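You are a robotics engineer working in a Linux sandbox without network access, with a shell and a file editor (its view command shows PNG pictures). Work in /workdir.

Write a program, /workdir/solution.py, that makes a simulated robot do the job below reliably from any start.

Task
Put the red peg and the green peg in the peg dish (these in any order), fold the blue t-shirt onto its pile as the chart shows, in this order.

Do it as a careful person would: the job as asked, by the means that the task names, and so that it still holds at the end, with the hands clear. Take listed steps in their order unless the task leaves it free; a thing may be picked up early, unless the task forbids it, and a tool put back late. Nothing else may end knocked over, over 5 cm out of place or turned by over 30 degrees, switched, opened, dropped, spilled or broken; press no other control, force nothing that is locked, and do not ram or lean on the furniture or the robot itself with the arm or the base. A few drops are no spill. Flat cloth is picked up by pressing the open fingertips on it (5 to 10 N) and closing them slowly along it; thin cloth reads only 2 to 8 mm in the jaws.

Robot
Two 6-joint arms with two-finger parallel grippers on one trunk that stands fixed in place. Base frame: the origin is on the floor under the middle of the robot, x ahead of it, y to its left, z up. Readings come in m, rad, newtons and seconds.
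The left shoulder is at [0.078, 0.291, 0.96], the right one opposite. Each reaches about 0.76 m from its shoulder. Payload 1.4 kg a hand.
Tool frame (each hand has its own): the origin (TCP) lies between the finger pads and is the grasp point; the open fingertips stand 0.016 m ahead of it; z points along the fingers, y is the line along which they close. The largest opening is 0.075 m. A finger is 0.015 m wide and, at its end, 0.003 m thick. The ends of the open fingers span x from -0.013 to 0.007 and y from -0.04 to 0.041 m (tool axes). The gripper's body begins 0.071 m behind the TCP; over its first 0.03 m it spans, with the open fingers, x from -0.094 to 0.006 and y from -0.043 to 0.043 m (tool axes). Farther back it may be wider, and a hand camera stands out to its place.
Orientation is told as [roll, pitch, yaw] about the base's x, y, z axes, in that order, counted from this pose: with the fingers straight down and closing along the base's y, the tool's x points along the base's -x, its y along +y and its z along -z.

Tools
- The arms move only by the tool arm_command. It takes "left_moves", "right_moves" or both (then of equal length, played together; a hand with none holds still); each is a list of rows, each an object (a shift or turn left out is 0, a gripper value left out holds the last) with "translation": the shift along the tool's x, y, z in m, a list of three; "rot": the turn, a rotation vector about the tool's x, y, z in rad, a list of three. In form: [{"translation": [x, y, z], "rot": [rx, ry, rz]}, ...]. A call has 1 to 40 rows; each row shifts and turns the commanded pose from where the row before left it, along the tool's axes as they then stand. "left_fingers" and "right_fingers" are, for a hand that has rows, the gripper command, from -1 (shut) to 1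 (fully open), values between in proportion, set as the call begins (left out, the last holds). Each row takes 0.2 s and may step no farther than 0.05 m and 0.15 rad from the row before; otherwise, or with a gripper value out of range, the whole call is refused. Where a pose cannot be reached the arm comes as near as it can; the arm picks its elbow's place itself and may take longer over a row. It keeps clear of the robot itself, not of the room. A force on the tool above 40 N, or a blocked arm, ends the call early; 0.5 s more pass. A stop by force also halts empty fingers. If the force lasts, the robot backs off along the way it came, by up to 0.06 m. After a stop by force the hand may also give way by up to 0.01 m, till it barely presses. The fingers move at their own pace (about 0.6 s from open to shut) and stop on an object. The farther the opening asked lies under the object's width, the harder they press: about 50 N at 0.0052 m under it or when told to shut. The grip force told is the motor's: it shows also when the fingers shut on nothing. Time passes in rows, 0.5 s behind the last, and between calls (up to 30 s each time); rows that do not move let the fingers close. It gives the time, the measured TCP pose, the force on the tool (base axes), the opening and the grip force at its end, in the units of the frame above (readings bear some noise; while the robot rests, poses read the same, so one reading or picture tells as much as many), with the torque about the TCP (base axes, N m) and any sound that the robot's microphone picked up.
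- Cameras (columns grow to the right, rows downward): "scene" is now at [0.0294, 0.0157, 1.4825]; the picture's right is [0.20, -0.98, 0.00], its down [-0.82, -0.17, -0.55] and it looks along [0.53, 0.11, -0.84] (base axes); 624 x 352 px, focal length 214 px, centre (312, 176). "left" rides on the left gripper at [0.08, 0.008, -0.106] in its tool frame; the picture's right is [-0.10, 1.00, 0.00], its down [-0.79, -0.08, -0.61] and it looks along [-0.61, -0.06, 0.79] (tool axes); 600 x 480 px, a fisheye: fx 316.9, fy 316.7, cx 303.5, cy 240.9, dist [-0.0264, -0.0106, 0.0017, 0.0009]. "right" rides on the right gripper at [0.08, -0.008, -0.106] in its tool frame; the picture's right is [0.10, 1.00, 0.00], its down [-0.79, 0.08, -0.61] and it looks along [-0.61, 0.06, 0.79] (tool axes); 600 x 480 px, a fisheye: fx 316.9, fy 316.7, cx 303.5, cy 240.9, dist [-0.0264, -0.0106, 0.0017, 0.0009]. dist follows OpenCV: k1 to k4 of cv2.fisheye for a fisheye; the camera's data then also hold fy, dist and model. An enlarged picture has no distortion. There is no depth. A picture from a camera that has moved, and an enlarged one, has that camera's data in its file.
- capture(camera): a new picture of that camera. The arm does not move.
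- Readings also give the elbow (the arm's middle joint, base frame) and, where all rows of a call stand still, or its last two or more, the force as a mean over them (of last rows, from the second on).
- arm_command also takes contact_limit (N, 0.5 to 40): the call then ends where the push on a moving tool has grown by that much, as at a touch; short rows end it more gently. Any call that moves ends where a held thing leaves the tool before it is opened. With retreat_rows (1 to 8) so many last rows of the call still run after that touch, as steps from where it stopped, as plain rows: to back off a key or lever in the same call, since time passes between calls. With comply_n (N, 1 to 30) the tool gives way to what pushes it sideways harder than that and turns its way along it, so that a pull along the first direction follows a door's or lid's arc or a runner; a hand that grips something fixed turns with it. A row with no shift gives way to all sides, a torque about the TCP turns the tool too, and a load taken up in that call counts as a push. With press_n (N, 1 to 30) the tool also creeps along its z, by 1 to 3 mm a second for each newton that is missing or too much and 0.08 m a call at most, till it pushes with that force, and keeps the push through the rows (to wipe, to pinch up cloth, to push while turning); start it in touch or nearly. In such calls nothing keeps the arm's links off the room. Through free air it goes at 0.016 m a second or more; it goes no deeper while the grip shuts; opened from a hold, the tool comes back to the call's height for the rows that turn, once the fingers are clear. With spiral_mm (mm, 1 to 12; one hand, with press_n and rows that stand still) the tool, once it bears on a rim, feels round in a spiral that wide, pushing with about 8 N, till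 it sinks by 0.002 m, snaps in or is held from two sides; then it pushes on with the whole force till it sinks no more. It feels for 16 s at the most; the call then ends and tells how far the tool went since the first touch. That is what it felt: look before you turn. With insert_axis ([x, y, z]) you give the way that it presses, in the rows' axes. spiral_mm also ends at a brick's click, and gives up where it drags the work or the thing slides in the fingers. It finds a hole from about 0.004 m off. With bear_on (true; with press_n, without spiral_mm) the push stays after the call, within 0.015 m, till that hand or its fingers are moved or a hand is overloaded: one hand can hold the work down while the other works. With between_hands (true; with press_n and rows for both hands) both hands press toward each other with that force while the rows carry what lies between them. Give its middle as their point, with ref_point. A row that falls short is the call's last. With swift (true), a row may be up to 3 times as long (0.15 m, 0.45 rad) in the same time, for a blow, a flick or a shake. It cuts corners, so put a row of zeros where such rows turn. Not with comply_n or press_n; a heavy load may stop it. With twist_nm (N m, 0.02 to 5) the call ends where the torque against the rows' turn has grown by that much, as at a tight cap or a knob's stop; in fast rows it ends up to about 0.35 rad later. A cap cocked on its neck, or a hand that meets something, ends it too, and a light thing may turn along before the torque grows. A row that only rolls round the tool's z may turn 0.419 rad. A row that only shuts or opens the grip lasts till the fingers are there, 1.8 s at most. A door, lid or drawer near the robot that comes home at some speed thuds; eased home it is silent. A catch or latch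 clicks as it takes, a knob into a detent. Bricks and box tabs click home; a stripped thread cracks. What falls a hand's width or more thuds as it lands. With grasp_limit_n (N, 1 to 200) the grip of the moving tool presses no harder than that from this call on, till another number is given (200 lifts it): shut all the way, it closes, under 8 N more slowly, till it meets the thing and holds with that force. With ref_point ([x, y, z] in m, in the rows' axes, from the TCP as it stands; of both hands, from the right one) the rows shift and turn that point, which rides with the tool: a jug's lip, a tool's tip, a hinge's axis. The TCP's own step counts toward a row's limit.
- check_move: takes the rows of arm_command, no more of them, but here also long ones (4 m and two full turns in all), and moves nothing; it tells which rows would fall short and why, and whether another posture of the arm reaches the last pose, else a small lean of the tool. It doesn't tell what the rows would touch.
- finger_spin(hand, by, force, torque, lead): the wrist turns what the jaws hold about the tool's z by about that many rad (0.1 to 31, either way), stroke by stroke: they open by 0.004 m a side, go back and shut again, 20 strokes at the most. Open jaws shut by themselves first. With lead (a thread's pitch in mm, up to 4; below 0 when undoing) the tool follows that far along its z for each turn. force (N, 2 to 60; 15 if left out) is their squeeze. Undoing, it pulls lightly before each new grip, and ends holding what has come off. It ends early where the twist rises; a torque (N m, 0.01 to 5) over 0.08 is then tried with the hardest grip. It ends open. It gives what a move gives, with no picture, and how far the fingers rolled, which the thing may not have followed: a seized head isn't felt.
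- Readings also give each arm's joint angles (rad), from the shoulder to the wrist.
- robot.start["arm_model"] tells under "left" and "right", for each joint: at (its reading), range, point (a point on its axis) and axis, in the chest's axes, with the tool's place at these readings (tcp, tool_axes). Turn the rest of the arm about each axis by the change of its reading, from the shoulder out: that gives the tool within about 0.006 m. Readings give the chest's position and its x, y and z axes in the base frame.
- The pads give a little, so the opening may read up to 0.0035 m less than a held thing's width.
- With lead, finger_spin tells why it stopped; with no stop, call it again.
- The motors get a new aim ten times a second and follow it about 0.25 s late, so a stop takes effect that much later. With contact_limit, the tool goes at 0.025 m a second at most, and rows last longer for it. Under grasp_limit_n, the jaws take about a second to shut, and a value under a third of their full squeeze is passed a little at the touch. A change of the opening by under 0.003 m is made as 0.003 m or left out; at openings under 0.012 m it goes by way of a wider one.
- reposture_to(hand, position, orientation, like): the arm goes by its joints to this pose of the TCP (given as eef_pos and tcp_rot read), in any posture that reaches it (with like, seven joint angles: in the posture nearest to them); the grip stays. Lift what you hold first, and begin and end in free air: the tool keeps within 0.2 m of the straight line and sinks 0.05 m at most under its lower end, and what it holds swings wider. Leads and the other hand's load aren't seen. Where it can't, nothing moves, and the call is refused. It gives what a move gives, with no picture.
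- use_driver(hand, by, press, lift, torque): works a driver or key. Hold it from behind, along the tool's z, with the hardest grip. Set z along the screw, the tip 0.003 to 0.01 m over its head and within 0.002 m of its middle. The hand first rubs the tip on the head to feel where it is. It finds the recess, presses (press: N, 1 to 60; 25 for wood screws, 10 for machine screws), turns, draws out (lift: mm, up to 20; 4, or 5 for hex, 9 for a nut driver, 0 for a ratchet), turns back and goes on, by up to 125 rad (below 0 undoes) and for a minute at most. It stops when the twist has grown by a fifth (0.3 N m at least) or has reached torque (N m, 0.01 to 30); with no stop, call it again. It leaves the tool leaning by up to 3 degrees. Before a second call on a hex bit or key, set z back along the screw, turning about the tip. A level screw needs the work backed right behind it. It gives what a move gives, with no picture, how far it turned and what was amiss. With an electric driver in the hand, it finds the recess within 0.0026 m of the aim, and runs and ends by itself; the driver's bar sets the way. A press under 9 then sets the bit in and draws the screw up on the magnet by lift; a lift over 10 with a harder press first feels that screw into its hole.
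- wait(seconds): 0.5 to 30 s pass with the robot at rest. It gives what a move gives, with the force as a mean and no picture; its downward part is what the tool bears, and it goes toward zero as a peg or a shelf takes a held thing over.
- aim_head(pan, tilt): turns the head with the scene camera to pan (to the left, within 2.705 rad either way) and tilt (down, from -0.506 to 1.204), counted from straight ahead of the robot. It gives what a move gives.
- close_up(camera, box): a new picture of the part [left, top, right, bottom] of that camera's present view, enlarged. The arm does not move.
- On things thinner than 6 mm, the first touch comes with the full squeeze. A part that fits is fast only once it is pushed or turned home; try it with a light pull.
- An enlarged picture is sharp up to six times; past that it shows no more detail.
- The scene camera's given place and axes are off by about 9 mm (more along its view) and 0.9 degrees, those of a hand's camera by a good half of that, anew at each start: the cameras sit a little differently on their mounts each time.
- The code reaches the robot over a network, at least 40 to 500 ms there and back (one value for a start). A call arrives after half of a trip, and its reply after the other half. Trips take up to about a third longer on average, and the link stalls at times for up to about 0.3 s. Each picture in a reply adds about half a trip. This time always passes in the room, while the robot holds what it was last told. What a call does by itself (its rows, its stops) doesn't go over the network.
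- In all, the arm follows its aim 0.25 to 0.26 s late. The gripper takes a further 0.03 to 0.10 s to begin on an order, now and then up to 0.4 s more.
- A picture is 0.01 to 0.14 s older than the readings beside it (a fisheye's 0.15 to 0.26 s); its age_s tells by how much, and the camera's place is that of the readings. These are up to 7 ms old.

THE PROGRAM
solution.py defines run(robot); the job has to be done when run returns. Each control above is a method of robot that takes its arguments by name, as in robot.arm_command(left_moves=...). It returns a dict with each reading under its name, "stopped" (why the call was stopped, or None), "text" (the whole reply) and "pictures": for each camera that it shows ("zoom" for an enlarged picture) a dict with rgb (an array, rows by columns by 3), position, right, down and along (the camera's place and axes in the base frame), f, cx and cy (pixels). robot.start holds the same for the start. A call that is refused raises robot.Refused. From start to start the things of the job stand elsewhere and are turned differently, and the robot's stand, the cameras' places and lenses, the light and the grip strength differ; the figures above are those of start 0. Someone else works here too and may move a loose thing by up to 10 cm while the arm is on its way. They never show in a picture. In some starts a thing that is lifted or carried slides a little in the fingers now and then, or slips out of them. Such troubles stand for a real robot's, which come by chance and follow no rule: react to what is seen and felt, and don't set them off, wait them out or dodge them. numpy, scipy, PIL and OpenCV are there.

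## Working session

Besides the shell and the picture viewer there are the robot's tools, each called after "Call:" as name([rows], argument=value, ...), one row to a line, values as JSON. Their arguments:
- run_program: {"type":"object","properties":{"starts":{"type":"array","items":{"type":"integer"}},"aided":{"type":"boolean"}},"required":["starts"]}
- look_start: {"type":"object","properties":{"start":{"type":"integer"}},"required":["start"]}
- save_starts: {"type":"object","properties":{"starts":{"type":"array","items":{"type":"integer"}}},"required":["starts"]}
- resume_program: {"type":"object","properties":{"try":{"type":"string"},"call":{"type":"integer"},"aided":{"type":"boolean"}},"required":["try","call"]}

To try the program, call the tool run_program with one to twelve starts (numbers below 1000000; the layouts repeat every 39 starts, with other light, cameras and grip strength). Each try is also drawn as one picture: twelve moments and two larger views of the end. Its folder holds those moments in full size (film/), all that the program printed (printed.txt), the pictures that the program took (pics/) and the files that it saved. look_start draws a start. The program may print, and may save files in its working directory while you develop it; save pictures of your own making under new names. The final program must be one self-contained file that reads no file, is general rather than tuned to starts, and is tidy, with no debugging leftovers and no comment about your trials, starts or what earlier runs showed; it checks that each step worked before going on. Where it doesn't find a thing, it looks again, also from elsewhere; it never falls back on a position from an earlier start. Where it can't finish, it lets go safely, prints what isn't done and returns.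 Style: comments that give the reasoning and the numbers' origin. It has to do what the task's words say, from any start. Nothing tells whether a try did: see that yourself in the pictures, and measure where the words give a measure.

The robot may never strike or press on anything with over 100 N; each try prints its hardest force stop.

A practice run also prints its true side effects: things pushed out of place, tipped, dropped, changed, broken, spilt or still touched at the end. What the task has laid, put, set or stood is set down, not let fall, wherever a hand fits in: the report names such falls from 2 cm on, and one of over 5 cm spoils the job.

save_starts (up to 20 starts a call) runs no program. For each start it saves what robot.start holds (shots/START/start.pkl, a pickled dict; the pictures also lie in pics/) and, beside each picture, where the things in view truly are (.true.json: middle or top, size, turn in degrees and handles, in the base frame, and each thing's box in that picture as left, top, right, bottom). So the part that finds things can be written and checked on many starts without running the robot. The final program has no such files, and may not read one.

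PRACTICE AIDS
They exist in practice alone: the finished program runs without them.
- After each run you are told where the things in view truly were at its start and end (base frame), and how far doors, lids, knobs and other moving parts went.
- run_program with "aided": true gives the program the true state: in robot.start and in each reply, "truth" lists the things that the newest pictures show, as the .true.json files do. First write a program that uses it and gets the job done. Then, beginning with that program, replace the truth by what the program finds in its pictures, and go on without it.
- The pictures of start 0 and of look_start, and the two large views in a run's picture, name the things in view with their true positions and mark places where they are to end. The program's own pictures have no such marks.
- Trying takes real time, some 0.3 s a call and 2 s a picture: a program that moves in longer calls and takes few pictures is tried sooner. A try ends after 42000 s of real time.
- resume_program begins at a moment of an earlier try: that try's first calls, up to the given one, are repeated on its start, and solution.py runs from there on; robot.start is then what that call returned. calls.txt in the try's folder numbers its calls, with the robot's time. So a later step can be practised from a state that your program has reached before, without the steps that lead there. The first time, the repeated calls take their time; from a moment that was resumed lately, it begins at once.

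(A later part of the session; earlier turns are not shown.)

```bash
cd /workdir; cat p/a_head.py p/f_push.py p/j_run.py
```

```text
"""Put two pegs in their dish, then fold a crumpled t-shirt onto its pile."""
import contextlib
import itertools

import cv2
import numpy as np
from scipy import ndimage
from scipy.spatial.transform import Rotation

TABLE = 0.74                       # height of the table top, m
UP = np.array([0.0, 0.0, 1.0])
HANDS = ('left', 'right')
LEFT, RIGHT = 0, 1


class Trouble(Exception):
    """A step that cannot be done."""


class Slip(Trouble):
    """A step that went wrong, and is worth another try."""


class Blocked(Slip):
    """A pose that the arms did not get to."""


def length(v):
    return np.sqrt(np.einsum('...i,...i', v, v))


def unit(v):
    return v / (length(v)[..., None] + 1e-12)


def heading(angle):
    return np.stack([np.cos(angle), np.sin(angle)], -1)


def bearing(v):
    return np.arctan2(v[..., 1], v[..., 0])


def across(v):
    """The level vector v turned a quarter to the left."""
    return np.stack([-v[..., 1], v[..., 0]], -1)


def beyond(values):
    return np.maximum(values, 0)


def wrap(angle, period=2 * np.pi):
    return (angle + period / 2) % period - period / 2


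def at_height(xy, z):
    xy = np.asarray(xy)[..., :2]
    return np.concatenate([xy, np.broadcast_to(z, xy.shape[:-1])[..., None]], -1)


# ---------------------------------------------------------------- sliding the pile and the dish
# Both may stand where the shirt has to be spread, and the pile where only one hand reaches it.
# They are slid as far as need be, and back again in the end.
PILE_SIZE, DISH_SIZE = np.array([0.212, 0.176]), np.array([0.13, 0.12])
PUSH_GAP = 0.035        # the fingers come down this far from a side, which covers the head camera's error
CORNERS = np.array([[1, 1], [-1, 1], [-1, -1], [1, -1], [1, 1]]) / 2
# All pushes that are considered: the way, the side, the slant off its normal (with more, the
# fingers slide along the side), and the turn on the way.
WAYS, SIDES, SLANTS, TURNS = (a.ravel() for a in np.meshgrid(
    np.geomspace(0.008, 0.22, 13), np.arange(4) * np.pi / 2, np.linspace(-0.25, 0.25, 5),
    np.linspace(-3, 3, 5), indexing='ij'))
TURNS = TURNS * WAYS


def placed(points, middle, angle):
    """Points (ahead, to the left) of a thing, for one or many poses of it."""
    ahead = heading(np.asarray(angle))[..., None, :]
    return middle[..., None, :] + points[:, :1] * ahead + points[:, 1:] * across(ahead)


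def drawing_path(body, start, goal, top):
    """The best hand, and its joints on the way, for drawing a flat thing from one middle and angle to another."""
    shares, best = np.linspace(0, 1, 7), (np.inf, None)
    turns = shares * wrap(goal[1] - start[1])
    tracks = placed(np.array([[0, 0], [-0.03, 0], [-0.06, 0], [0.04, 0]]),
                    start[0] + np.outer(shares, goal[0] - start[0]), start[1] + turns)
    for hand, k in itertools.product(BOTH, range(tracks.shape[1])):
        track = at_height(tracks[:, k] + body.offset(hand), top)
        costs, poses = grips(body.room, hand, track[0], start[1] + np.pi / 2, np.pi / 2, 0.5, turns[-1])
        axes = forward(hand, poses)[1]
        path = inverse(hand, track[:, None], np.array([turned(axes, turn) for turn in turns]))
        costs += (0.15 * k + 10 * beyond(np.maximum(JOINT_MIN - path, path - JOINT_MAX)).max((0, 2))
                  + 100 * beyond(MARGIN - body.room.clearance(forward(hand, path)[2])).max((0, 2)))
        if costs.size and costs.min() < best[0]:
            best = (costs.min(), (hand, path[:, np.argmin(costs)]))
    if best[1] is None:
        raise Blocked('a thing that has to be slid is out of reach')
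    note('drag hand', best[1][0], 'cost', best[0])  #dev
    return best[1]


def draw(body, start, goal, top, force):
    """Lay the open fingers on a flat thing and draw it over the table. Returns where its middle has got to."""
    hand, path = drawing_path(body, start, goal, top)
    tips = forward(hand, path)[0]
    body.transit({hand: shifted(hand, path[0], 0.06 * UP)}, opening=FULL_OPENING)
    body.press({hand: tips[0]}, force)
    # The soft arm trails a dragging command by some 0.001 m for each newton, so that reaches farther.
    error, lead = body.tip(hand) - tips[0], at_height(0.001 * force * unit((tips[-1] - tips[0])[:2]), 0.0)
    rows = np.tile(body.joints(), (len(path), 1, 1))
    rows[1:, hand] = [pressing(hand, shifted(hand, q, error + lead), force) for q in path[1:]]
    body.play(rows, [hand], 0.1)
    note('drag short', tips[-1] + error - body.tip(hand))  #dev
    middle = goal[0] + (body.tip(hand) - error - tips[-1])[:2]
    body.lead({hand: [body.tip(hand) + 0.06 * UP]})
    body.park()
    return middle


class Box:
    """The pile or the dish: where it stands, where it was found, and how it is slid."""

    def __init__(self, body, name, colour_map, size, top, middle, angle):
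        self.body, self.name, self.colour_map, self.size, self.top = body, name, colour_map, size, top
        self.middle, self.angle = middle, angle
        self.border = along_border(CORNERS * size, 0.012)
        self.shortfall = {}                 # by how much pushes fell short, for each hand and side
        self.beside = np.zeros(MAP_SHAPE, bool)     # map of what has its colour but is no part of it
        self.locate()
        self.home = (self.middle, self.angle)

    def locate(self):
        """Look for the box round where it should be.

        The head sees the near sides low and the far sides high, so the outline is taken at
        two thirds of the height. A shirt on top makes that up to 0.01 m wider all round.
        """
        view = self.body.scene(self.middle + 0.27 * heading(np.arange(8) * np.pi / 4))
        seen = self.colour_map(view, (TABLE + 2 * self.top) / 3) & ~self.beside
        fits = [fit_shape(grown(seen, -rim), self.border, self.middle, self.angle, 0.12, 0.5) for rim in (0, 0.01)]
        misfit, self.middle, self.angle = min(fits, key=lambda fit: fit[0])
        note(self.name, self.middle, np.degrees(self.angle), 'misfit', misfit)  #dev
        if misfit > 0.016:
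            raise Trouble(f'the {self.name} is not in sight')
        corners = placed(CORNERS * self.size, self.middle, self.angle)
        self.map = polygon(corners)
        self.cover = hull(self.map | polygon(view.cast(view.pixels(at_height(corners, self.top)), TABLE)))
        self.body.room.put(self.name, self.map, self.top)

    def from_home(self, middle, angle):
        return length(middle - self.home[0]) + self.size[0] / 2 * np.abs(wrap(angle - self.home[1]))

    def best_pose(self, cost):
        """Of the poses within 0.35 m and 0.4 rad of the present one, that of the least cost."""
        x, y, turn = (a.ravel() for a in np.meshgrid(*[np.linspace(-0.35, 0.35, 71)] * 2, np.linspace(-0.4, 0.4, 9)))
        middles, angles = self.middle + np.stack([x, y], -1), self.angle + turn
        best = np.argmin(cost(middles, angles))
        return middles[best], angles[best]

    def drag(self, cost):
        """Draw the box to the pose of the least cost. At 13 N the folded shirts hold better on each other than on the table."""
        for _ in range(3):
            middle, angle = self.best_pose(cost)
            note('drag goal', middle, np.degrees(angle), 'cost', cost(self.middle, self.angle), '->', cost(middle, angle))  #dev
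            if cost(self.middle, self.angle) < cost(middle, angle) + 0.018:
                return
            with self.body.room.touching(self.name):
                self.middle, self.angle = draw(self.body, (self.middle, self.angle), (middle, angle), self.top, 13.0), angle
            self.locate()

    def _contacts(self):
        """Where each push meets its side, and whether that is possible.

        Friction under a sliding box acts at its corners, so a force whose line passes the middle
        at d bends its way by d / (half diagonal)^2 for each metre. Two fingertips carry the
        force anywhere between them.
        """
        inward, across_side = heading(self.angle + SIDES), np.abs(np.sin(SIDES)) > 0.5
        deep, wide = self.size[1 * across_side] / 2, self.size[1 * ~across_side] / 2
        wanted = -((deep ** 2 + wide ** 2) * TURNS / WAYS + deep * np.sin(SLANTS)) / np.cos(SLANTS)
        aside = np.clip(wanted, 0.055 - wide, wide - 0.055)
        possible = (np.abs(wanted - aside) < 0.03) & ((SLANTS == 0) | (self.name == 'pile'))     # the dish is too smooth for a slant
        return aside[:, None] * across(inward) - deep[:, None] * inward, possible

    def _pose(self, k, contact):
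        """The best hand, joints and opening with which push k begins, or None.

        The flat side of the fingers faces the box, or their slanting side if they lean well
        back. Where they lean sideways for reach they are brought together, so that the upper
        fingertip stays below the top of the lowest shirt; so they steer it for 0.1 m at the most.
        """
        inward = heading(self.angle + SIDES[k])
        lead, lean = (a.ravel() for a in np.meshgrid([-0.05, -0.2, 0.55], np.linspace(-0.7, 0.7, 15)))
        axes = tool_axes(bearing(inward) + np.pi * (lead < 0), lead)
        axes = Rotation.from_rotvec(np.outer(lean, at_height(inward, 0.0))).as_matrix() @ axes
        opening = np.minimum(FULL_OPENING, 0.01 / (np.abs(np.sin(lean)) + 1e-6))
        heights = TABLE + 0.009 + opening / 2 * np.abs(np.sin(lean))
        tips = np.stack([self.middle + contact - PUSH_GAP * inward, self._track(k, contact)[-1]])
        q = inverse(BOTH[:, None, None], at_height(tips, 0.0)[:, None] + np.outer(heights, UP),
                    np.stack([axes, turned(axes, TURNS[k])]))
        spare = np.minimum(q - JOINT_MIN, JOINT_MAX - q).min((1, 3))
        cost = 2 * lean ** 2 + (lead + 0.2) ** 2 + 2 * np.maximum(0.2 - spare, 0)
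        for hand, way in sorted(zip(*np.nonzero((spare > 0.02) & ((opening > 0.06) | (WAYS[k] < 0.1)))), key=cost.__getitem__)[:6]:
            if self.body.room.clearance(forward(hand, q[hand, :, way])[2]).min() > MARGIN / 2:
                return hand, q[hand, 0, way], opening[way]
        return None

    def _track(self, k, contact):
        shares = np.linspace(0, 1, 5)
        ahead = heading(self.angle + SIDES[k] + SLANTS[k] + shares * TURNS[k] / 2)
        return (self.middle + shares[:, None] * WAYS[k] * ahead
                + length(contact) * heading(bearing(contact) + shares * TURNS[k]))

    def _plan(self, cost, room_left):
        """The first of the two pushes that lower the cost most, or None if none is worth making."""
        contacts, possible = self._contacts()
        _, short, spots = np.unique(np.round(contacts / 0.03), True, True, axis=0)
        possible &= np.array([self._pose(k, contacts[k]) is not None for k in short])[spots.ravel()]
        pushes = np.flatnonzero(possible)
        effort = 0.008 + WAYS[pushes] * (0.02 + 0.2 * SLANTS[pushes] ** 2) + 0.01 * np.abs(TURNS[pushes])

        def after(middle, angle):
            return (middle + WAYS[pushes, None] * heading(angle + (SIDES + SLANTS + TURNS / 2)[pushes]),
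                    angle + TURNS[pushes])

        middles, angles = after(self.middle, self.angle)
        once = cost(middles, angles)
        twice = np.min(cost(*after(middles[:, None], angles[:, None])) + effort, -1, initial=np.inf)
        total = effort + np.minimum(once, 0.92 * twice + 0.08 * once) + 3 * np.maximum(-room_left(middles), 0)
        for best in np.argsort(total)[:400]:
            if total[best] > cost(self.middle, self.angle) - 0.006:
                break
            if pose := self._pose(pushes[best], contacts[pushes[best]]):
                return pushes[best], contacts[pushes[best]], *pose
        return None

    def push(self, cost, free):
        """Push the box by its sides to where the cost of its middle and angle is least.

        free maps the distance to other things and to the table's edge.
        """
        body, spare = self.body, min(sample(free, self.middle), self.size[1] / 2 + 0.01)
        for _ in range(10):
            with body.room.touching(self.name):
                plan = self._plan(cost, lambda middles: sample(free, middles) - spare)
            if not plan:
                return
            k, contact, hand, q, opening = plan
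            inward, key, track = heading(self.angle + SIDES[k]), (hand, SIDES[k]), self._track(k, contact)
            goal = track[-1] - length(contact) * heading(bearing(contact) + TURNS[k])
            note('push', self.name, 'side', round(SIDES[k] / np.pi * 2), 'slant', SLANTS[k], 'way', WAYS[k], 'turn', np.degrees(TURNS[k]), 'expect', goal, 'hand', hand, 'opening', opening, 'short', self.shortfall.get(key))  #dev
            above = (self.top - TABLE + 0.03) * UP
            body.transit({hand: shifted(hand, q, above)}, opening=opening)
            tip, axes, _ = forward(hand, q)
            track = tip + at_height(track - track[0] + (PUSH_GAP + self.shortfall.get(key, 0.0)) * inward, 0.0)
            back = track[-1] - at_height(0.025 * inward, 0.0)
            turns = np.array([turned(axes, share * TURNS[k]) for share in (0, 0, 0, 0.25, 0.5, 0.75, 1, 1, 1)])
            with body.room.touching(self.name):
                body.lead({hand: [tip + 0.025 * UP, tip, *track, back, back + above]}, turns={hand: turns},
                          speed=[0.12, 0.04, 0.06] + [0.1] * 5 + [0.2])
            body.room.put(self.name, self.map | (length(MAP_POINTS - goal) < self.size[0] / 2), self.top)
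            body.park()
            self.middle, self.angle = goal, self.angle + TURNS[k]
            self.locate()
            self.shortfall[key] = np.clip(self.shortfall.get(key, 0.0) + (goal - self.middle) @ inward, -0.025, 0.03)


def find_pile(body, table):
    """The pile is the print with an outline of the right size round it; its angle is that of the collar."""
    view = body.scene(MAP_POINTS[grown(table.shirt | table.pile, 0.03)][::50])
    cloth, border = cloth_map(view, PILE_TOP - 0.014), along_border(CORNERS * PILE_SIZE, 0.012)
    fits = [fit_shape(cloth, border, sun, angle, 0.024, 0.4) for sun, angle in find_prints(view, PILE_TOP)]
    if not fits:
        raise Trouble('the pile is not in sight')
    return Box(body, 'pile', cloth_map, PILE_SIZE, PILE_TOP, *min(fits, key=lambda fit: fit[0])[1:])


# ---------------------------------------------------------------- the job
def run(robot):
    body, stage, left_to_do = Body(robot), None, ['the pegs into the dish', 'the shirt onto its pile']
    try:
        table = Table(body)
        put_pegs(body, table)
        del left_to_do[0]
        stage = Stage(body, table)
        fold_shirt(body, stage)
        del left_to_do[0]
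    except (Trouble, robot.Refused) as trouble:
        print(f'Not done: {" and ".join(left_to_do)}, since {trouble}.')
        note(_tb.format_exc())  #dev
    try:
        if stage:
            put_down(body, stage)
            stage.restore()
        body.park()
    except (Trouble, robot.Refused) as trouble:
        print(f'Not done: tidying up, since {trouble}.')
        note(_tb.format_exc())  #dev
    note('ALL DONE', left_to_do); slabs(body)  #dev
```

```bash
cd /workdir; cat p/g_cloth.py
```

```text
# ---------------------------------------------------------------- handling cloth
PINCH_OPENING, PINCH_FORCE = 0.04, 6.0    # the ridge between the jaws is half the opening high
PINCH_TILT = 0.45                         # fingers that lean more slide over the cloth
PINCH_REACH = 0.565                       # from the waist, with that tilt
HOVER = 0.07                              # fingertips pass over any fold at this height
# Front and back together read 0.003 to 0.0045 m in the jaws. Well under that is only one of them, by
# which the shirt would hang open and come down twisted; more is an edge that is tucked under.
ONE_PLY, BOTH_PLIES, TUCKED = 0.0027, 0.003, 0.0045


def within(cloth, tip, least=0.022):
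    """The point nearest to a tip of the cloth at which both fingertips are on it."""
    inner = MAP_POINTS[grown(cloth, -0.014)]
    gaps = length(inner - tip)
    return inner[np.argmin(np.where(gaps > least, gaps, 1))]


def chord(cloth, point, direction):
    """The first and the last place at which a line through a point lies on the cloth."""
    line = point + np.arange(-0.5, 0.5, CELL / 2)[:, None] * direction
    line = line[sample(cloth.astype(float), line) > 0.5]
    if not len(line):
        raise Slip('the shirt does not lie as it should')
    return line[[0, -1]]


def seen_shift(body, hand, cloth, point, level):
    """How far the cloth round a point lies, in a hand's view, from where a map has it."""
    view, guess = body.hand_view(hand), body.offset(hand)
    near = CELL * np.stack(np.mgrid[-32:33, -32:33], -1)
    around = point + guess + CELL * np.stack(np.mgrid[-50:51, -50:51], -1)
    shape = sample(cloth.astype(float), point + near)
    weight = np.exp(-(length(near) / 0.045) ** 2)
    blue = sample(cloth_map(view, level).astype(float), around)
    known = view.on_level(level, ~view.hidden, points=around)[0] & (sample(body.room.blocks['pile'][0], around - guess) > 0.02)
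    misfit = sum(cv2.matchTemplate(a.astype(np.float32), b.astype(np.float32), cv2.TM_CCORR)
                 for a, b in ((known * blue, weight * (1 - shape)), (known * (1 - blue), weight * shape)))
    shifts = CELL * np.stack(np.mgrid[-18:19, -18:19], -1)
    misfit = misfit / weight.sum() + 20 * length(shifts) ** 2       # along a straight edge, stay
    note('shift', guess + shifts.reshape(-1, 2)[np.argmin(misfit)], 'misfit', misfit.min())  #dev
    return guess + shifts.reshape(-1, 2)[np.argmin(misfit)]


def reaches(body, hand, point, closing, slack):
    """Whether a hand can pinch there; a grip that tilts too much or is hemmed in costs more than 2."""
    return np.any(grips(body.room, hand, at_height(point + body.offset(hand), TABLE), closing, slack, PINCH_TILT)[0] < 2)


def hover(body, picks, level, spin):
    """Bring the open hands over their picks. Returns the joints with which they would touch them."""
    options = [(np.zeros(1), q[None]) for q in body.joints()]
    for hand, (point, closing, slack) in picks.items():
        options[hand] = grips(body.room, hand, at_height(point + body.offset(hand), level - 0.003),
                              closing, slack, PINCH_TILT, spin)
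    for wider in (0, 1.5 * MARGIN, 3 * MARGIN):
        if poses := best_pair(options, [HOVER * (hand in picks) for hand in BOTH], wider):
            with contextlib.suppress(Blocked):
                body.transit({hand: shifted(hand, poses[hand], HOVER * UP) for hand in picks}, opening=PINCH_OPENING)
                return poses
    raise Blocked('the cloth is out of reach')


def pinch(body, cloth, picks, level=TABLE + 0.003, force=PINCH_FORCE, spin=0.0, at_hem=None, trust=0.01):
    """Pinch the cloth up at {hand: (point of a map, direction of the jaws' travel, slack of that)}.

    On the way down each hand's camera tells where that hand has its point, which is added to
    its offsets. A hand that has not got both plies tries again farther in, and so does the hand
    at_hem if it has got more. Returns the points of the map that the hands have come to.
    """
    poses, places, offsets, inward = hover(body, picks, level, spin), {}, {}, {}
    for hand, (point, _, _) in picks.items():
        guess = body.offset(hand)
        body.offsets[hand].append(seen_shift(body, hand, cloth, point, level))
        # One view of loose cloth may be up to 0.05 m off, so it only moves the pick by what is trusted.
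        trusted = trust if len(body.offsets[hand]) > 4 else 0.04
        offsets[hand] = guess + np.clip(body.offsets[hand][-1] - guess, -trusted, trusted)
        tip, body.pinched[hand], _ = forward(hand, poses[hand])
        places[hand] = tip + at_height(offsets[hand] - guess, 0.0)
        inward[hand] = unit(np.sum(MAP_POINTS[cloth & (length(MAP_POINTS - point) < 0.06)] - point, 0))
        note('hover', hand, point, 'closing', np.degrees(bearing(body.pinched[hand][:, 1])), 'tilt', np.arccos(-body.pinched[hand][2, 2]))  #dev
    for again in range(3):
        if again:
            body.fingers(places, PINCH_OPENING)
            body.lead({hand: [body.tip(hand) + 0.02 * UP] for hand in places})
        body.press(places, force)
        body.fingers(places, 0.0)
        peek(body, places); note('reads' if not again else 'REPINCH', body.opening(LEFT), body.opening(RIGHT))  #dev
        places = {hand: place + at_height(0.016 * inward[hand], 0.0) for hand, place in places.items()
                  if body.opening(hand) < BOTH_PLIES or hand == at_hem and body.opening(hand) > TUCKED}
        if not places:
            break
    check_hold(body, picks)
    return {hand: body.tip(hand)[:2] - offsets[hand] for hand in picks}


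def holds(body, hand, least=0.001):
    """Shut jaws read nothing, and one fold of the shirt 0.002 m."""
    return least < body.opening(hand) < 0.025


def check_hold(body, hands, least=0.001):
    if not all(holds(body, hand, least) for hand in hands):
        raise Slip('the cloth is not in the fingers')


def finer(knots):
    """Four even steps from each row of a table to the next."""
    steps = np.linspace(0, len(knots) - 1, 4 * len(knots) - 3)[1:]
    return np.stack([np.interp(steps, np.arange(len(knots)), column) for column in knots.T], -1)


def carry(body, stops, speed=0.35, wrists=None):
    """Lead the held cloth through {hand: points}; the hands tilt as their reach requires.

    Two hands swing round their middle. They turn with the line between them, unless wrists
    tells for each hand and stop its spin about the upright and the vector by which it leans, in rad.
    """
    hands = sorted(stops)
    knots = np.stack([np.vstack([body.tip(hand), stops[hand]]) for hand in hands], 1)
    middle, half = knots.mean(1), knots[:, 0] - knots.mean(1)
    values = np.c_[middle, length(half[:, :2]), np.unwrap(bearing(half)), half[:, 2]]
    steps = finer(values)
    half = at_height(steps[:, 3:4] * heading(steps[:, 4]), steps[:, 5])
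    axes = {}
    for hand in hands:
        turns = np.c_[steps[:, 4] - values[0, 4], np.zeros((len(steps), 2))] if wrists is None else finer(np.vstack([np.zeros(3), wrists[hand]]))
        axes[hand] = np.array([leaned(turned(body.pinched[hand], turn[0]), turn[1:]) for turn in turns])
        body.pinched[hand] = turned(body.pinched[hand], turns[-1, 0])
    body.lead({hand: steps[:, :3] + sign * half for hand, sign in zip(hands, (1, -1))},
              0.012 if wrists is None else 0.04, axes, speed=speed)
    check_hold(body, hands)


def withdraw(body, hands, wipes=None):
    """Open the fingers, draw them off the ridge along their own line, and park the hands.

    Or else they wipe across the ridge by a vector, so that the rear finger lays it flat.
    """
    hands = [hand for hand in hands if not body.parked(hand)]
    if not hands:
        return
    body.fingers(hands, 0.03)
    tracks = {hand: body.tip(hand) + (np.outer([0.01, 0.03, 0.055], unit(0.3 * UP - body.pose(hand)[1][:, 2])) if wipes is None else
                                      at_height(np.outer([0.3, 0.6, 0.9, 1, 1], wipes[hand]), [0, 0, 0, 0.01, 0.05]))
              for hand in hands}
    body.lead(tracks, 0.05, speed=0.2 if wipes is None else 0.14)
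    peek(body, hands)  #dev
    body.park(hands)


def spread_of(body):
    return length(body.tip(LEFT) - body.tip(RIGHT))


def abreast(middle, way, spread):
    """Places of the two hands, some way apart, that go side by side along a way toward the robot."""
    return {hand: middle - SIDE[hand] * spread / 2 * across(way) for hand in BOTH}


def lift(body, places, height):
    """Lift the shirt clear of the table, and bring the hands to {hand: place} at a height."""
    clear = max(TABLE + 0.18, *(body.tip(hand)[2] for hand in places))
    carry(body, {hand: [at_height(body.tip(hand), clear), at_height(place, TABLE + height)]
                 for hand, place in places.items()}, speed=0.4)


def lay(body, ends, way, hung, laid, lowest=0.018, first=()):
    """Lay some length of the hanging shirt down while the hands go along a way to {hand: place}.

    The face that looks along the way goes down. The hands run ahead of the cloth at first, so
    that it leaves the table at 60 degrees and is drawn out flat. Each stop, also of those that
    come first, is a distance from the end and a height.
    """
    stops = [*first, (laid, hung + 0.01), (laid - 0.025, hung - 0.03), (0.23 * laid, hung - 0.49 * laid), (0.0, lowest)]
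    carry(body, {hand: [at_height(end - back * way, TABLE + height) for back, height in stops]
                 for hand, end in ends.items()}, speed=0.3)
```

```bash
cd /workdir; cat p/h_spread.py
```

```text
# ---------------------------------------------------------------- spreading the shirt
# The outline of half the shirt as it lies flat: distance from the middle line, height above the hem.
PATTERN = np.array([[0.04, 0], [0.148, 0], [0.15, 0.245], [0.19, 0.23], [0.245, 0.305], [0.137, 0.378], [0.052, 0.423]])
HALF_BODY, (PEAK, SHIRT_LENGTH) = PATTERN[2, 0], PATTERN[-1] + [0.003, 0]
LONGEST = 0.52                                  # the shirt's diagonal: it hangs no lower than this
FOLDED_WIDTH, FOLDED_LENGTH = 0.18, 0.22        # as the chart and the pile have them
FOLD = FOLDED_WIDTH / 2                         # from the middle line
PATIENCE = 470.0                                # robot's time after which it gives up, s; two or three fresh starts
TOLERANCE = 0.025                               # by the task, for the size and for the edges on the pile


class Stage:
    """The place on the table where the shirt is worked on, lying sideways, with the pile and the dish.

    "out" runs across the shirt, away from the robot, and "along" to the left.
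    """

    def __init__(self, body, table):
        self.body, self.table = body, table
        self.pile = find_pile(body, table)
        self.dish = Box(body, 'dish', dish_map, DISH_SIZE, DISH_RIM, *rectangle(table.dish)[::2])
        x, y, turn = (a.ravel() for a in np.meshgrid(
            np.arange(0.25, 0.6, 0.01), np.arange(-0.36, 0.36, 0.015), np.arange(-1.0, 0.55, 0.1)))
        middle = np.stack([x, y], -1)

        def spots(outs, alongs):
            return placed(np.array(list(itertools.product(outs, alongs))), middle, turn)

        covered = spots([-0.1, 0, 0.1, 0.2, 0.25], np.linspace(-0.23, 0.23, 5))
        cost = (beyond(0.025 - sample(distance_to(table.chart), covered)).max(1)
                + 3 * beyond(0.005 - sample(table.depth, covered)).max(1)
                + 2 * beyond(0.27 - spots([-0.11], [-0.18, 0.18])[..., 0]).max(1) + 0.05 * turn ** 2)
        for hand in BOTH:
            corners = np.hstack([spots([0.137], [0.197 * SIDE[hand]]), spots([0.18], [0.14 * SIDE[hand]])])
            cost += 6 * beyond(length(corners - WAIST[hand, :2]) - 0.48).max(1) ** 2
        best = np.argmin(cost)
        self.middle, self.out, self.along = middle[best], heading(turn[best]), across(heading(turn[best]))
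        self.near = max(-0.1, 0.05 - sample(table.depth, self.middle))     # loose cloth slides off an edge
        self.hem_hand = None                # on whose side the hem lay when the shirt was last turned over
        note('stage', self.middle, turn[best], 'cost', cost[best])  #dev

    def at(self, out, along=0.0):
        """A place on the stage, as the hands reckon it."""
        offset = (self.body.offset(LEFT) + self.body.offset(RIGHT)) / 2
        return self.middle + offset + out * self.out + along * self.along

    def shirt(self, height=0.003):
        """Map of the shirt, from a picture of the stage or else of the whole table."""
        for region in (self.middle + np.array([[-0.2, -0.38], [0.36, 0.38], [-0.2, 0.38], [0.36, -0.38]]), None):
            self.view = self.body.scene(region)
            allowed = ~grown(self.pile.cover, 0.012) & ~self.table.chart & (self.table.depth > -0.06)
            if found := parts(cloth_map(self.view, TABLE + height) & allowed & (length(MAP_POINTS) < 0.95), 0.006):
                tell(self.body, 'seen')  #dev
                return found[0]
        raise Trouble('the shirt is not in sight')

    def free(self, *things):
        """Map of the distance to the chart, some other things, and the table's edge."""
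        return np.minimum(distance_to(np.any([self.table.chart, *things], 0)), self.table.depth + 0.03)

    def clear(self):
        """Slide the pile and the dish out of the room to either side that the shirt and the hands take."""
        for box, side, room, other in ((self.pile, -1, 0.275, self.dish), (self.dish, 1, 0.255, self.pile)):
            def gap(middle, angle):
                return np.min(side * (placed(CORNERS * box.size, middle, angle) - self.middle) @ self.along, -1)

            def cost(middle, angle):
                return (beyond(room + 0.025 - gap(middle, angle)) + 0.2 * box.from_home(middle, angle)
                        + beyond(0.05 - sample(self.table.depth, middle)) + beyond(0.32 - middle[..., 0]))

            if gap(box.middle, box.angle) < room:
                if box is self.pile:
                    box.drag(cost)
                else:
                    box.push(cost, self.free(other.map, self.shirt()))

    def restore(self):
        """Push both back to within 0.02 m and 0.2 rad; more pushes would only shift the pile's layers."""
        for box, other in ((self.pile, self.dish), (self.dish, self.pile)):
            box.push(lambda middle, angle: (beyond(length(middle - box.home[0]) - 0.018)
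                                            + 0.1 * beyond(np.abs(wrap(angle - box.home[1])) - 0.2)), self.free(other.map))


class Lie:
    """How the shirt lies, by the outline of its far side: its hem's middle, and its ways across and up."""

    def __init__(self, cloth, stage):
        start = MAP_POINTS[cloth].mean(0) + 0.08 * stage.out, bearing(stage.out)
        edge = along_border(PATTERN, 0.016) - [0.1, 0.2]
        # Shoulder and armpit tell best how it lies; the hem's corner or the cuff may be tucked under.
        upper, inner = edge[(edge[:, 0] < 0.11) & (edge[:, 1] > -0.1)], edge[edge[:, 0] < 0.08]
        fits = [fit_shape(cloth, upper * [1, -SIDE[hand]], *start, 0.12, 0.4) for hand in BOTH]
        self.hem_hand = int(np.argmin([fit[0] - 0.002 * (hand == stage.hem_hand) for hand, fit in enumerate(fits)]))
        rough, middle, angle = fits[self.hem_hand]
        whole = fit_shape(cloth, inner * [1, -SIDE[self.hem_hand]], middle, angle, 0.012, 0.12)
        # A smooth side fits within 0.005 m, and any other outline within some 0.012 m.
        self.smooth = whole[0] < 0.0085
        middle, angle = whole[1:] if self.smooth else (middle, angle)
        self.cloth, self.out = cloth, heading(angle)
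        self.up = -SIDE[self.hem_hand] * across(self.out)
        self.origin = middle - 0.1 * self.out - 0.2 * self.up
        self.sideways = (self.smooth or rough < 0.0095) and area(cloth) > 0.06
        # Smooth, it is 0.39 m long on the line of the far fold; a shorter one is tucked under or twisted.
        self.sideways &= np.sum(sample(cloth.astype(float), self.at(FOLD - 0.008, np.arange(-0.1, 0.5, CELL)[:, None]))) * CELL > 0.355
        # The sleeve draws the fit by up to 0.015 m, so the collar is told by its own far peak.
        border = outline(cloth)
        outs, ups = np.array([self.out, self.up]) @ (border - self.origin).T
        self.peak = border[np.argmax(ndimage.uniform_filter1d(ups - 2 * beyond(np.abs(outs - PEAK) - 0.03), 7, mode='wrap'))]
        self.fold, outward, straight = straight_side(cloth, -self.out)
        self.inward = -outward
        hem, self.shoulder = (np.array([self.origin, self.peak]) - self.fold) @ self.inward - [0, PEAK]
        # Of the back nothing but blue shows, and of the front 0.0014 square metres of print or more.
        blue, light = stage.view.on_level(TABLE + 0.003, stage.view.blue, stage.view.light)
        self.face_up = area(grown(cloth, -0.02) & ~blue & (light > np.median(light[cloth]) - 0.1)) > 0.0002
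        # Below the sleeves the light changes by 1 to 2 % a cell on smooth cloth, and by 3 % or more at a pleat.
        back = self.at(np.arange(0.02, 0.125, CELL)[:, None, None], np.arange(0.04, 0.19, CELL)[:, None])
        pleat = np.percentile(ndimage.gaussian_gradient_magnitude(sample(light, back), 2), 97)
        self.neat = (self.sideways and self.smooth and area(cloth) > 0.085 and straight > 0.22 and pleat < 0.028 and not self.face_up
                     and FOLD - 0.02 < min(hem, self.shoulder) and hem < FOLD + 0.035 and self.shoulder < FOLD + 0.022)
        note('lie: misfit', rough, whole[0], 'sideways' if self.sideways else 'mess', 'area', area(cloth), 'hem', self.hem_hand, 'turn', np.degrees(angle), 'straight', straight, 'chord', np.sum(sample(cloth.astype(float), self.at(0.082, np.arange(-0.1, 0.5, CELL)[:, None]))) * CELL, 'UP' if self.face_up else 'DOWN', 'folds', np.array([hem, self.shoulder]), 'neat', self.neat, 'pleat', pleat)  #dev

    def at(self, out, up):
        return self.origin + out * self.out + up * self.up


def hanging(body, stage):
    """How far the shirt hangs down, at 100 places from beside the left hand to beside the right one."""
    view, tips = body.scene(), np.array([body.tip(hand) for hand in BOTH])
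    line = np.linspace(tips[0] + at_height(0.06 * stage.along, 0.0), tips[1] - at_height(0.06 * stage.along, 0.0), 100)
    drops = np.arange(0.03, tips[0, 2] - TABLE + 0.03, 0.004)
    pixels = view.pixels(line - drops[:, None, None] * UP)
    columns, rows = np.moveaxis(np.clip(pixels, 0, np.array(view.blue.shape[::-1]) - 1).astype(int), -1, 0)
    shown = sample(grown(stage.pile.cover, 0.02).astype(float), view.cast(pixels, TABLE)) == 0
    lowest = np.max((view.blue[rows, columns] & shown) * drops[:, None], 0)
    note('hung', np.sort(lowest)[-3], 'median', np.median(lowest), 'profile', lowest[2::5], 'spread', length(tips[0] - tips[-1])); look(body, 'hung')  #dev
    return lowest


def draw_taut(body, middle, way, height):
    """Lift the shirt by both hands and part them till it is taut. Returns how far apart they are."""
    lift(body, abreast(middle, way, max(spread_of(body), 0.2)), height)
    # Taut cloth holds the soft arms back by about half of a step.
    while (spread := spread_of(body)) < LONGEST - 0.03:
        carry(body, {hand: [at_height(place, TABLE + height)] for hand, place in abreast(middle, way, spread + 0.045).items()})
        note('spread', spread, 'gain', spread_of(body) - spread)  #dev
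        if spread_of(body) < spread + 0.031:
            break
    return spread_of(body) - 0.015


def outermost(stage, cloth, hands, direction=None):
    """The tip of the cloth that stands out the most in a direction, or else from the middle."""
    border, middle = outline(grown(grown(cloth, -0.007), 0.007)), MAP_POINTS[cloth].mean(0)
    reach = length(border[:, None] - WAIST[hands, :2])
    worth = (length(border - middle) if direction is None else (border - middle) @ unit(direction))
    worth -= 2 * (beyond(reach.min(1) - PINCH_REACH - 0.01) + beyond(0.02 - sample(stage.table.depth, border))
                  + beyond(0.27 - border[:, 0]))
    return border[np.argmax(ndimage.uniform_filter1d(worth, 5, mode='wrap'))]


def pick_at(cloth, tip):
    point = within(cloth, tip)
    return point, bearing(across(tip - point)), np.pi / 2


def take_tip(body, stage, cloth, direction):
    """Pinch one tip of the lying shirt. Returns the hand that has it."""
    tip = outermost(stage, cloth, BOTH, direction)
    hand = int(np.argmin(length(tip - WAIST[:, :2])))
    pinch(body, cloth, {hand: pick_at(cloth, tip)})
    return hand


def trail(body, stage, holder, lowest):
    """Hang the shirt from one hand, and draw it out across the table till the hand is at some height."""
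    way = SIDE[holder] * stage.along
    end = stage.at(stage.near + 0.12) + 0.25 * way
    lift(body, {holder: end - 0.44 * way}, LONGEST - 0.01)
    lay(body, {holder: end}, way, 0.46, 0.44, lowest)


def take_outermost(body, stage, holder, direction):
    """Pinch with the other hand the tip that stands out the most in a direction. Returns that hand."""
    other, cloth = 1 - holder, stage.shirt()
    pinch(body, cloth, {other: pick_at(cloth, outermost(stage, cloth, [other], direction))})
    return other


def lay_doubled(body, stage, holder, spread, deepest, aside):
    """Lay the shirt down with its lowest tip out, and let go with the other hand than the holder.

    That tip hangs aside from the middle, to the left. It comes to lie within reach of the free hand.
    """
    side, other, near = SIDE[holder], 1 - holder, stage.at(stage.near)[0]
    shift = np.clip(-side * (0.03 + 0.6 * beyond(near - 0.3)) - aside, -0.07, 0.07)
    ends = abreast(stage.at(stage.near, shift), -stage.out, spread)
    hung = max(deepest + 0.02, 0.235)
    lay(body, ends, -stage.out, hung, np.clip(0.53 - near, 0.175, hung), 0.08)
    # The hand that keeps its grip leans out of the head's view of the cloth.
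    carry(body, {other: [at_height(stage.at(stage.near + 0.03, -side * min(spread / 2, 0.17)), TABLE + 0.03)],
                 holder: [at_height(ends[holder], TABLE + 0.08)]}, wrists=[[np.r_[0, 0.6 * side * stage.along]]] * 2)
    withdraw(body, [other])


def lay_toward(body, stage, ends, out, hung, most=LONGEST):
    """Lay the hanging shirt down toward the robot, till the hands are at {hand: place}, and let it go.

    A sleeve hangs up to 0.1 m lower than the body, curled toward the robot, and is brushed out over
    the table first, from as far out as the chart allows. The body is drawn 0.03 m, which smooths it.
    """
    far = min(min((stage.at(0.305) - end) @ out, sample(distance_to(stage.table.chart), end + 0.25 * out) + 0.235)
              for end in ends.values())
    laid = min(hung + 0.03, far - 0.025, most)
    lift(body, {hand: end + far * out for hand, end in ends.items()}, hung + 0.12)
    look(body, 'hung2')  #dev
    lay(body, ends, -out, hung, laid, first=[(far - 0.01, hung + 0.08), (laid + 0.015, hung + 0.055)])
    look(body, 'laid')  #dev
    withdraw(body, BOTH)


def lay_sideways(body, stage, spread):
    """Lay the shirt that hangs by its hem across the table, with the hem to the right, and let it go.

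    The right hand takes the near corner, since the other way round the hem would end curled back.
    The middle line lies 0.14 m behind the table's edge if it can, so that only a sleeve hangs over.
    """
    way, hung = heading(bearing(-stage.along) + SLANT), SHIRT_LENGTH - 0.02
    end = stage.at(np.clip(0.14 - sample(stage.table.depth, stage.middle), 0.015, 0.04) + OUT,
                   -np.clip(0.19 + stage.middle[1], 0.17, 0.21) + ALONG)
    lift(body, abreast(end - (hung + 0.025) * way, FLIP * way, spread), hung + 0.05)
    look(body, 'hung2')  #dev
    lay(body, abreast(end, FLIP * way, spread), way, hung, hung + 0.014, 0.026)
    look(body, 'laid')  #dev
    withdraw(body, BOTH)
    stage.hem_hand = RIGHT


def take_far_end(body, stage):
    """Pinch both corners of the end that lies on the far side. Returns whether that is the hem.

    The hem is straight and 0.3 m long, while the collar stands 0.045 m beyond the shoulders.
    """
    cloth, slants = stage.shirt(), stage.out + np.outer(SIDE, stage.along)
    border = outline(cloth)
    corners = border[np.argmax(border @ (slants + 0.4 * stage.out).T, 0)]
    hem = corners[LEFT] - corners[RIGHT]
    up = across(unit(hem))
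    is_hem = abs(length(hem) - 2 * HALF_BODY) < 0.04 and np.max((corners[LEFT] - border) @ up) < 0.022
    note('far end', 'HEM' if is_hem else 'COLLAR', length(hem), np.max((corners[LEFT] - border) @ up))  #dev
    if is_hem:
        # Jaws that close along the hem take both plies, and leave hardly any of it to flap over.
        sides = [corner - 0.02 * SIDE[hand] * unit(hem) for hand, corner in enumerate(corners)]
        picks = {hand: (chord(cloth, side, up)[0] + 0.014 * up, bearing(hem) + 0.15 * SIDE[hand], 0.3)
                 for hand, side in enumerate(sides)}
    else:
        picks = {hand: pick_at(cloth, outermost(stage, cloth, [hand], slants[hand])) for hand in BOTH}
    pinch(body, cloth, picks)
    return is_hem


def open_up(body, stage, newer):
    """Pass the shirt from corner to corner till it hangs by its hem, where it falls smooth, and lay it down.

    One hand keeps its corner, as a rule the one with the newer grip, and the other goes for the tip
    that hangs lowest. How the shirt hangs tells what they hold, by PATTERN. From both sides of one
    end the other end hangs level, 0.27 m down or more, and can be laid out flat and taken. From a
    cuff and the opposite corner of the hem, the blunt tip of the other sleeve hangs lowest, nearer
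    to the hem, and then the cuff is kept.
    """
    by_hem = False
    for _ in range(9):
        spread = draw_taut(body, stage.at(0.16), -stage.out, 0.48)
        drops = hanging(body, stage)
        low, lower, deepest = np.percentile(drops, [62, 85, 98])
        if by_hem and low > 0.34:
            note('ROUND end newer', newer, 'low', low)  #dev
            return lay_sideways(body, stage, spread)
        if low > 0.255 and lower - low < 0.03:
            note('ROUND cuffs newer', newer)  #dev
            end = stage.at(max(stage.near, -0.085))
            short = beyond(end[0] - 0.295)          # so much less is laid flat, to keep the far end within reach
            lay_toward(body, stage, abreast(end, -stage.out, spread), stage.out,
                       max(low - 0.055, 0.26) + 0.35 * short, 0.29 - short)
            by_hem = take_far_end(body, stage)
            continue
        aside = (0.5 - np.argsort(drops)[-8:].mean() / 99) * (spread + 0.135)
        holder = 1 - newer if spread > 0.395 and aside * SIDE[newer] > 0.02 and lower > 0.88 * deepest else newer
        note('ROUND', 'diagonal' if holder == newer else 'swap', 'newer', newer, 'aside', aside, 'deepest', deepest)  #dev
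        lay_doubled(body, stage, holder, spread, deepest, aside)
        newer, by_hem = take_outermost(body, stage, holder, stage.out), False
    raise Slip('the shirt does not hang open')


def turn_over(body, stage, lie):
    """Lift the shirt by the line on which its far side is to be folded, and lay it down toward the robot.

    That turns it over, with that side and its sleeve folded in on top, and what lay creased on the
    near side falls open.
    """
    # Where the shirt lies narrow its near side covers that line, so then it is only taken by its
    # edge. Face down it needs two turns anyway, and the first may as well do that.
    narrow = area(lie.cloth) < 0.078 or lie.shoulder < (0.035 if lie.face_up else FOLD - TOLERANCE)
    # The ridge in the fingers falls outward by 0.008 m at the hem, and inward by 0.01 m at the shoulder.
    lines = np.full(2, HALF_BODY - 0.025) if narrow else FOLD + np.array([-0.008, 0.01])
    stage.hem_hand = lie.hem_hand
    hem = chord(lie.cloth, lie.at(lines[0], 0.2), lie.up)[0] + 0.032 * lie.up
    side = (chord(lie.cloth, hem, lie.out)[1] - hem) @ lie.out
    hem += np.clip(side - (HALF_BODY - lines[0]), -0.02, 0.02) * lie.out
    shoulder = chord(lie.cloth, lie.peak + (lines[1] - PEAK) * lie.out, lie.up)[1] - 0.022 * lie.up
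    pinch(body, lie.cloth, {lie.hem_hand: (hem, bearing(lie.out), 0.4), 1 - lie.hem_hand: (shoulder, bearing(lie.out), 0.4)},
          at_hem=lie.hem_hand)
    check_hold(body, BOTH, ONE_PLY)
    # The shoulders need the most reach later on, so it is laid as far toward the hem's side as
    # leaves the near hem corner within reach of the other hand.
    shifts = SIDE[lie.hem_hand] * np.linspace(-0.06, 0.03, 10)
    corners = stage.at(-0.075, shifts[:, None] + 0.18 * SIDE[lie.hem_hand])
    shift = shifts[np.argmin(np.abs(length(corners - WAIST[1 - lie.hem_hand, :2]) - 0.56))]
    # The shoulders lie a little farther out, which leaves both hands room there when the hem comes up.
    out = heading(bearing(stage.out) + 0.07 * SIDE[lie.hem_hand])
    # It also lies as near to the robot as gives a hand 0.05 m between the far sleeve and the chart.
    room = sample(distance_to(stage.table.chart), stage.at(0.26, shift - 0.1 * SIDE[lie.hem_hand]))
    ends = abreast(stage.at(np.clip(room - 0.05, -0.027, 0) - 0.078, shift), -out, spread_of(body) + 0.012)
    lay_toward(body, stage, ends, out, min(HALF_BODY + lines[0] + 0.006, 0.26))


def put_down(body, stage):
    """Lay on the stage what the hands still hold up, and park them open."""
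    held = [hand for hand in BOTH if holds(body, hand) and body.tip(hand)[2] > TABLE + 0.035]
    withdraw(body, [hand for hand in BOTH if hand not in held])
    with contextlib.suppress(Slip):
        if len(held) == 2:
            lay_toward(body, stage, abreast(stage.at(0.0), -stage.out, min(spread_of(body), 0.4)), stage.out, 0.26)
        elif held:
            trail(body, stage, held[0], 0.02)
    withdraw(body, BOTH)


def spread_out(body, stage):
    """Shake the shirt out and turn it over till it lies face down with its near side folded in."""
    # Of a shirt that has been laid down the farthest tip is a free one; after a miss another is taken.
    directions = itertools.chain([None], itertools.cycle(stage.out + np.outer([0, 1, 0, -1], stage.along)))
    turns = None
    while body.reading['t'] < PATIENCE:
        try:
            cloth = stage.shirt()
            lie = None if turns is None else Lie(cloth, stage)
            if turns and lie.neat:
                return
            # Where some turns have not smoothed it, it has a twist that only a fresh start takes out.
            if lie and lie.sideways and turns < (6 if lie.smooth else 3):
                turns += 1
                turn_over(body, stage, lie)
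            else:
                turns, holder = None, take_tip(body, stage, cloth, next(directions))
                trail(body, stage, holder, 0.07)
                open_up(body, stage, take_outermost(body, stage, holder, -SIDE[holder] * stage.along))
                turns = 0
        except Slip as slip:
            note('SLIP', slip)  #dev
            put_down(body, stage)
    raise Trouble('the shirt could not be spread out')
```

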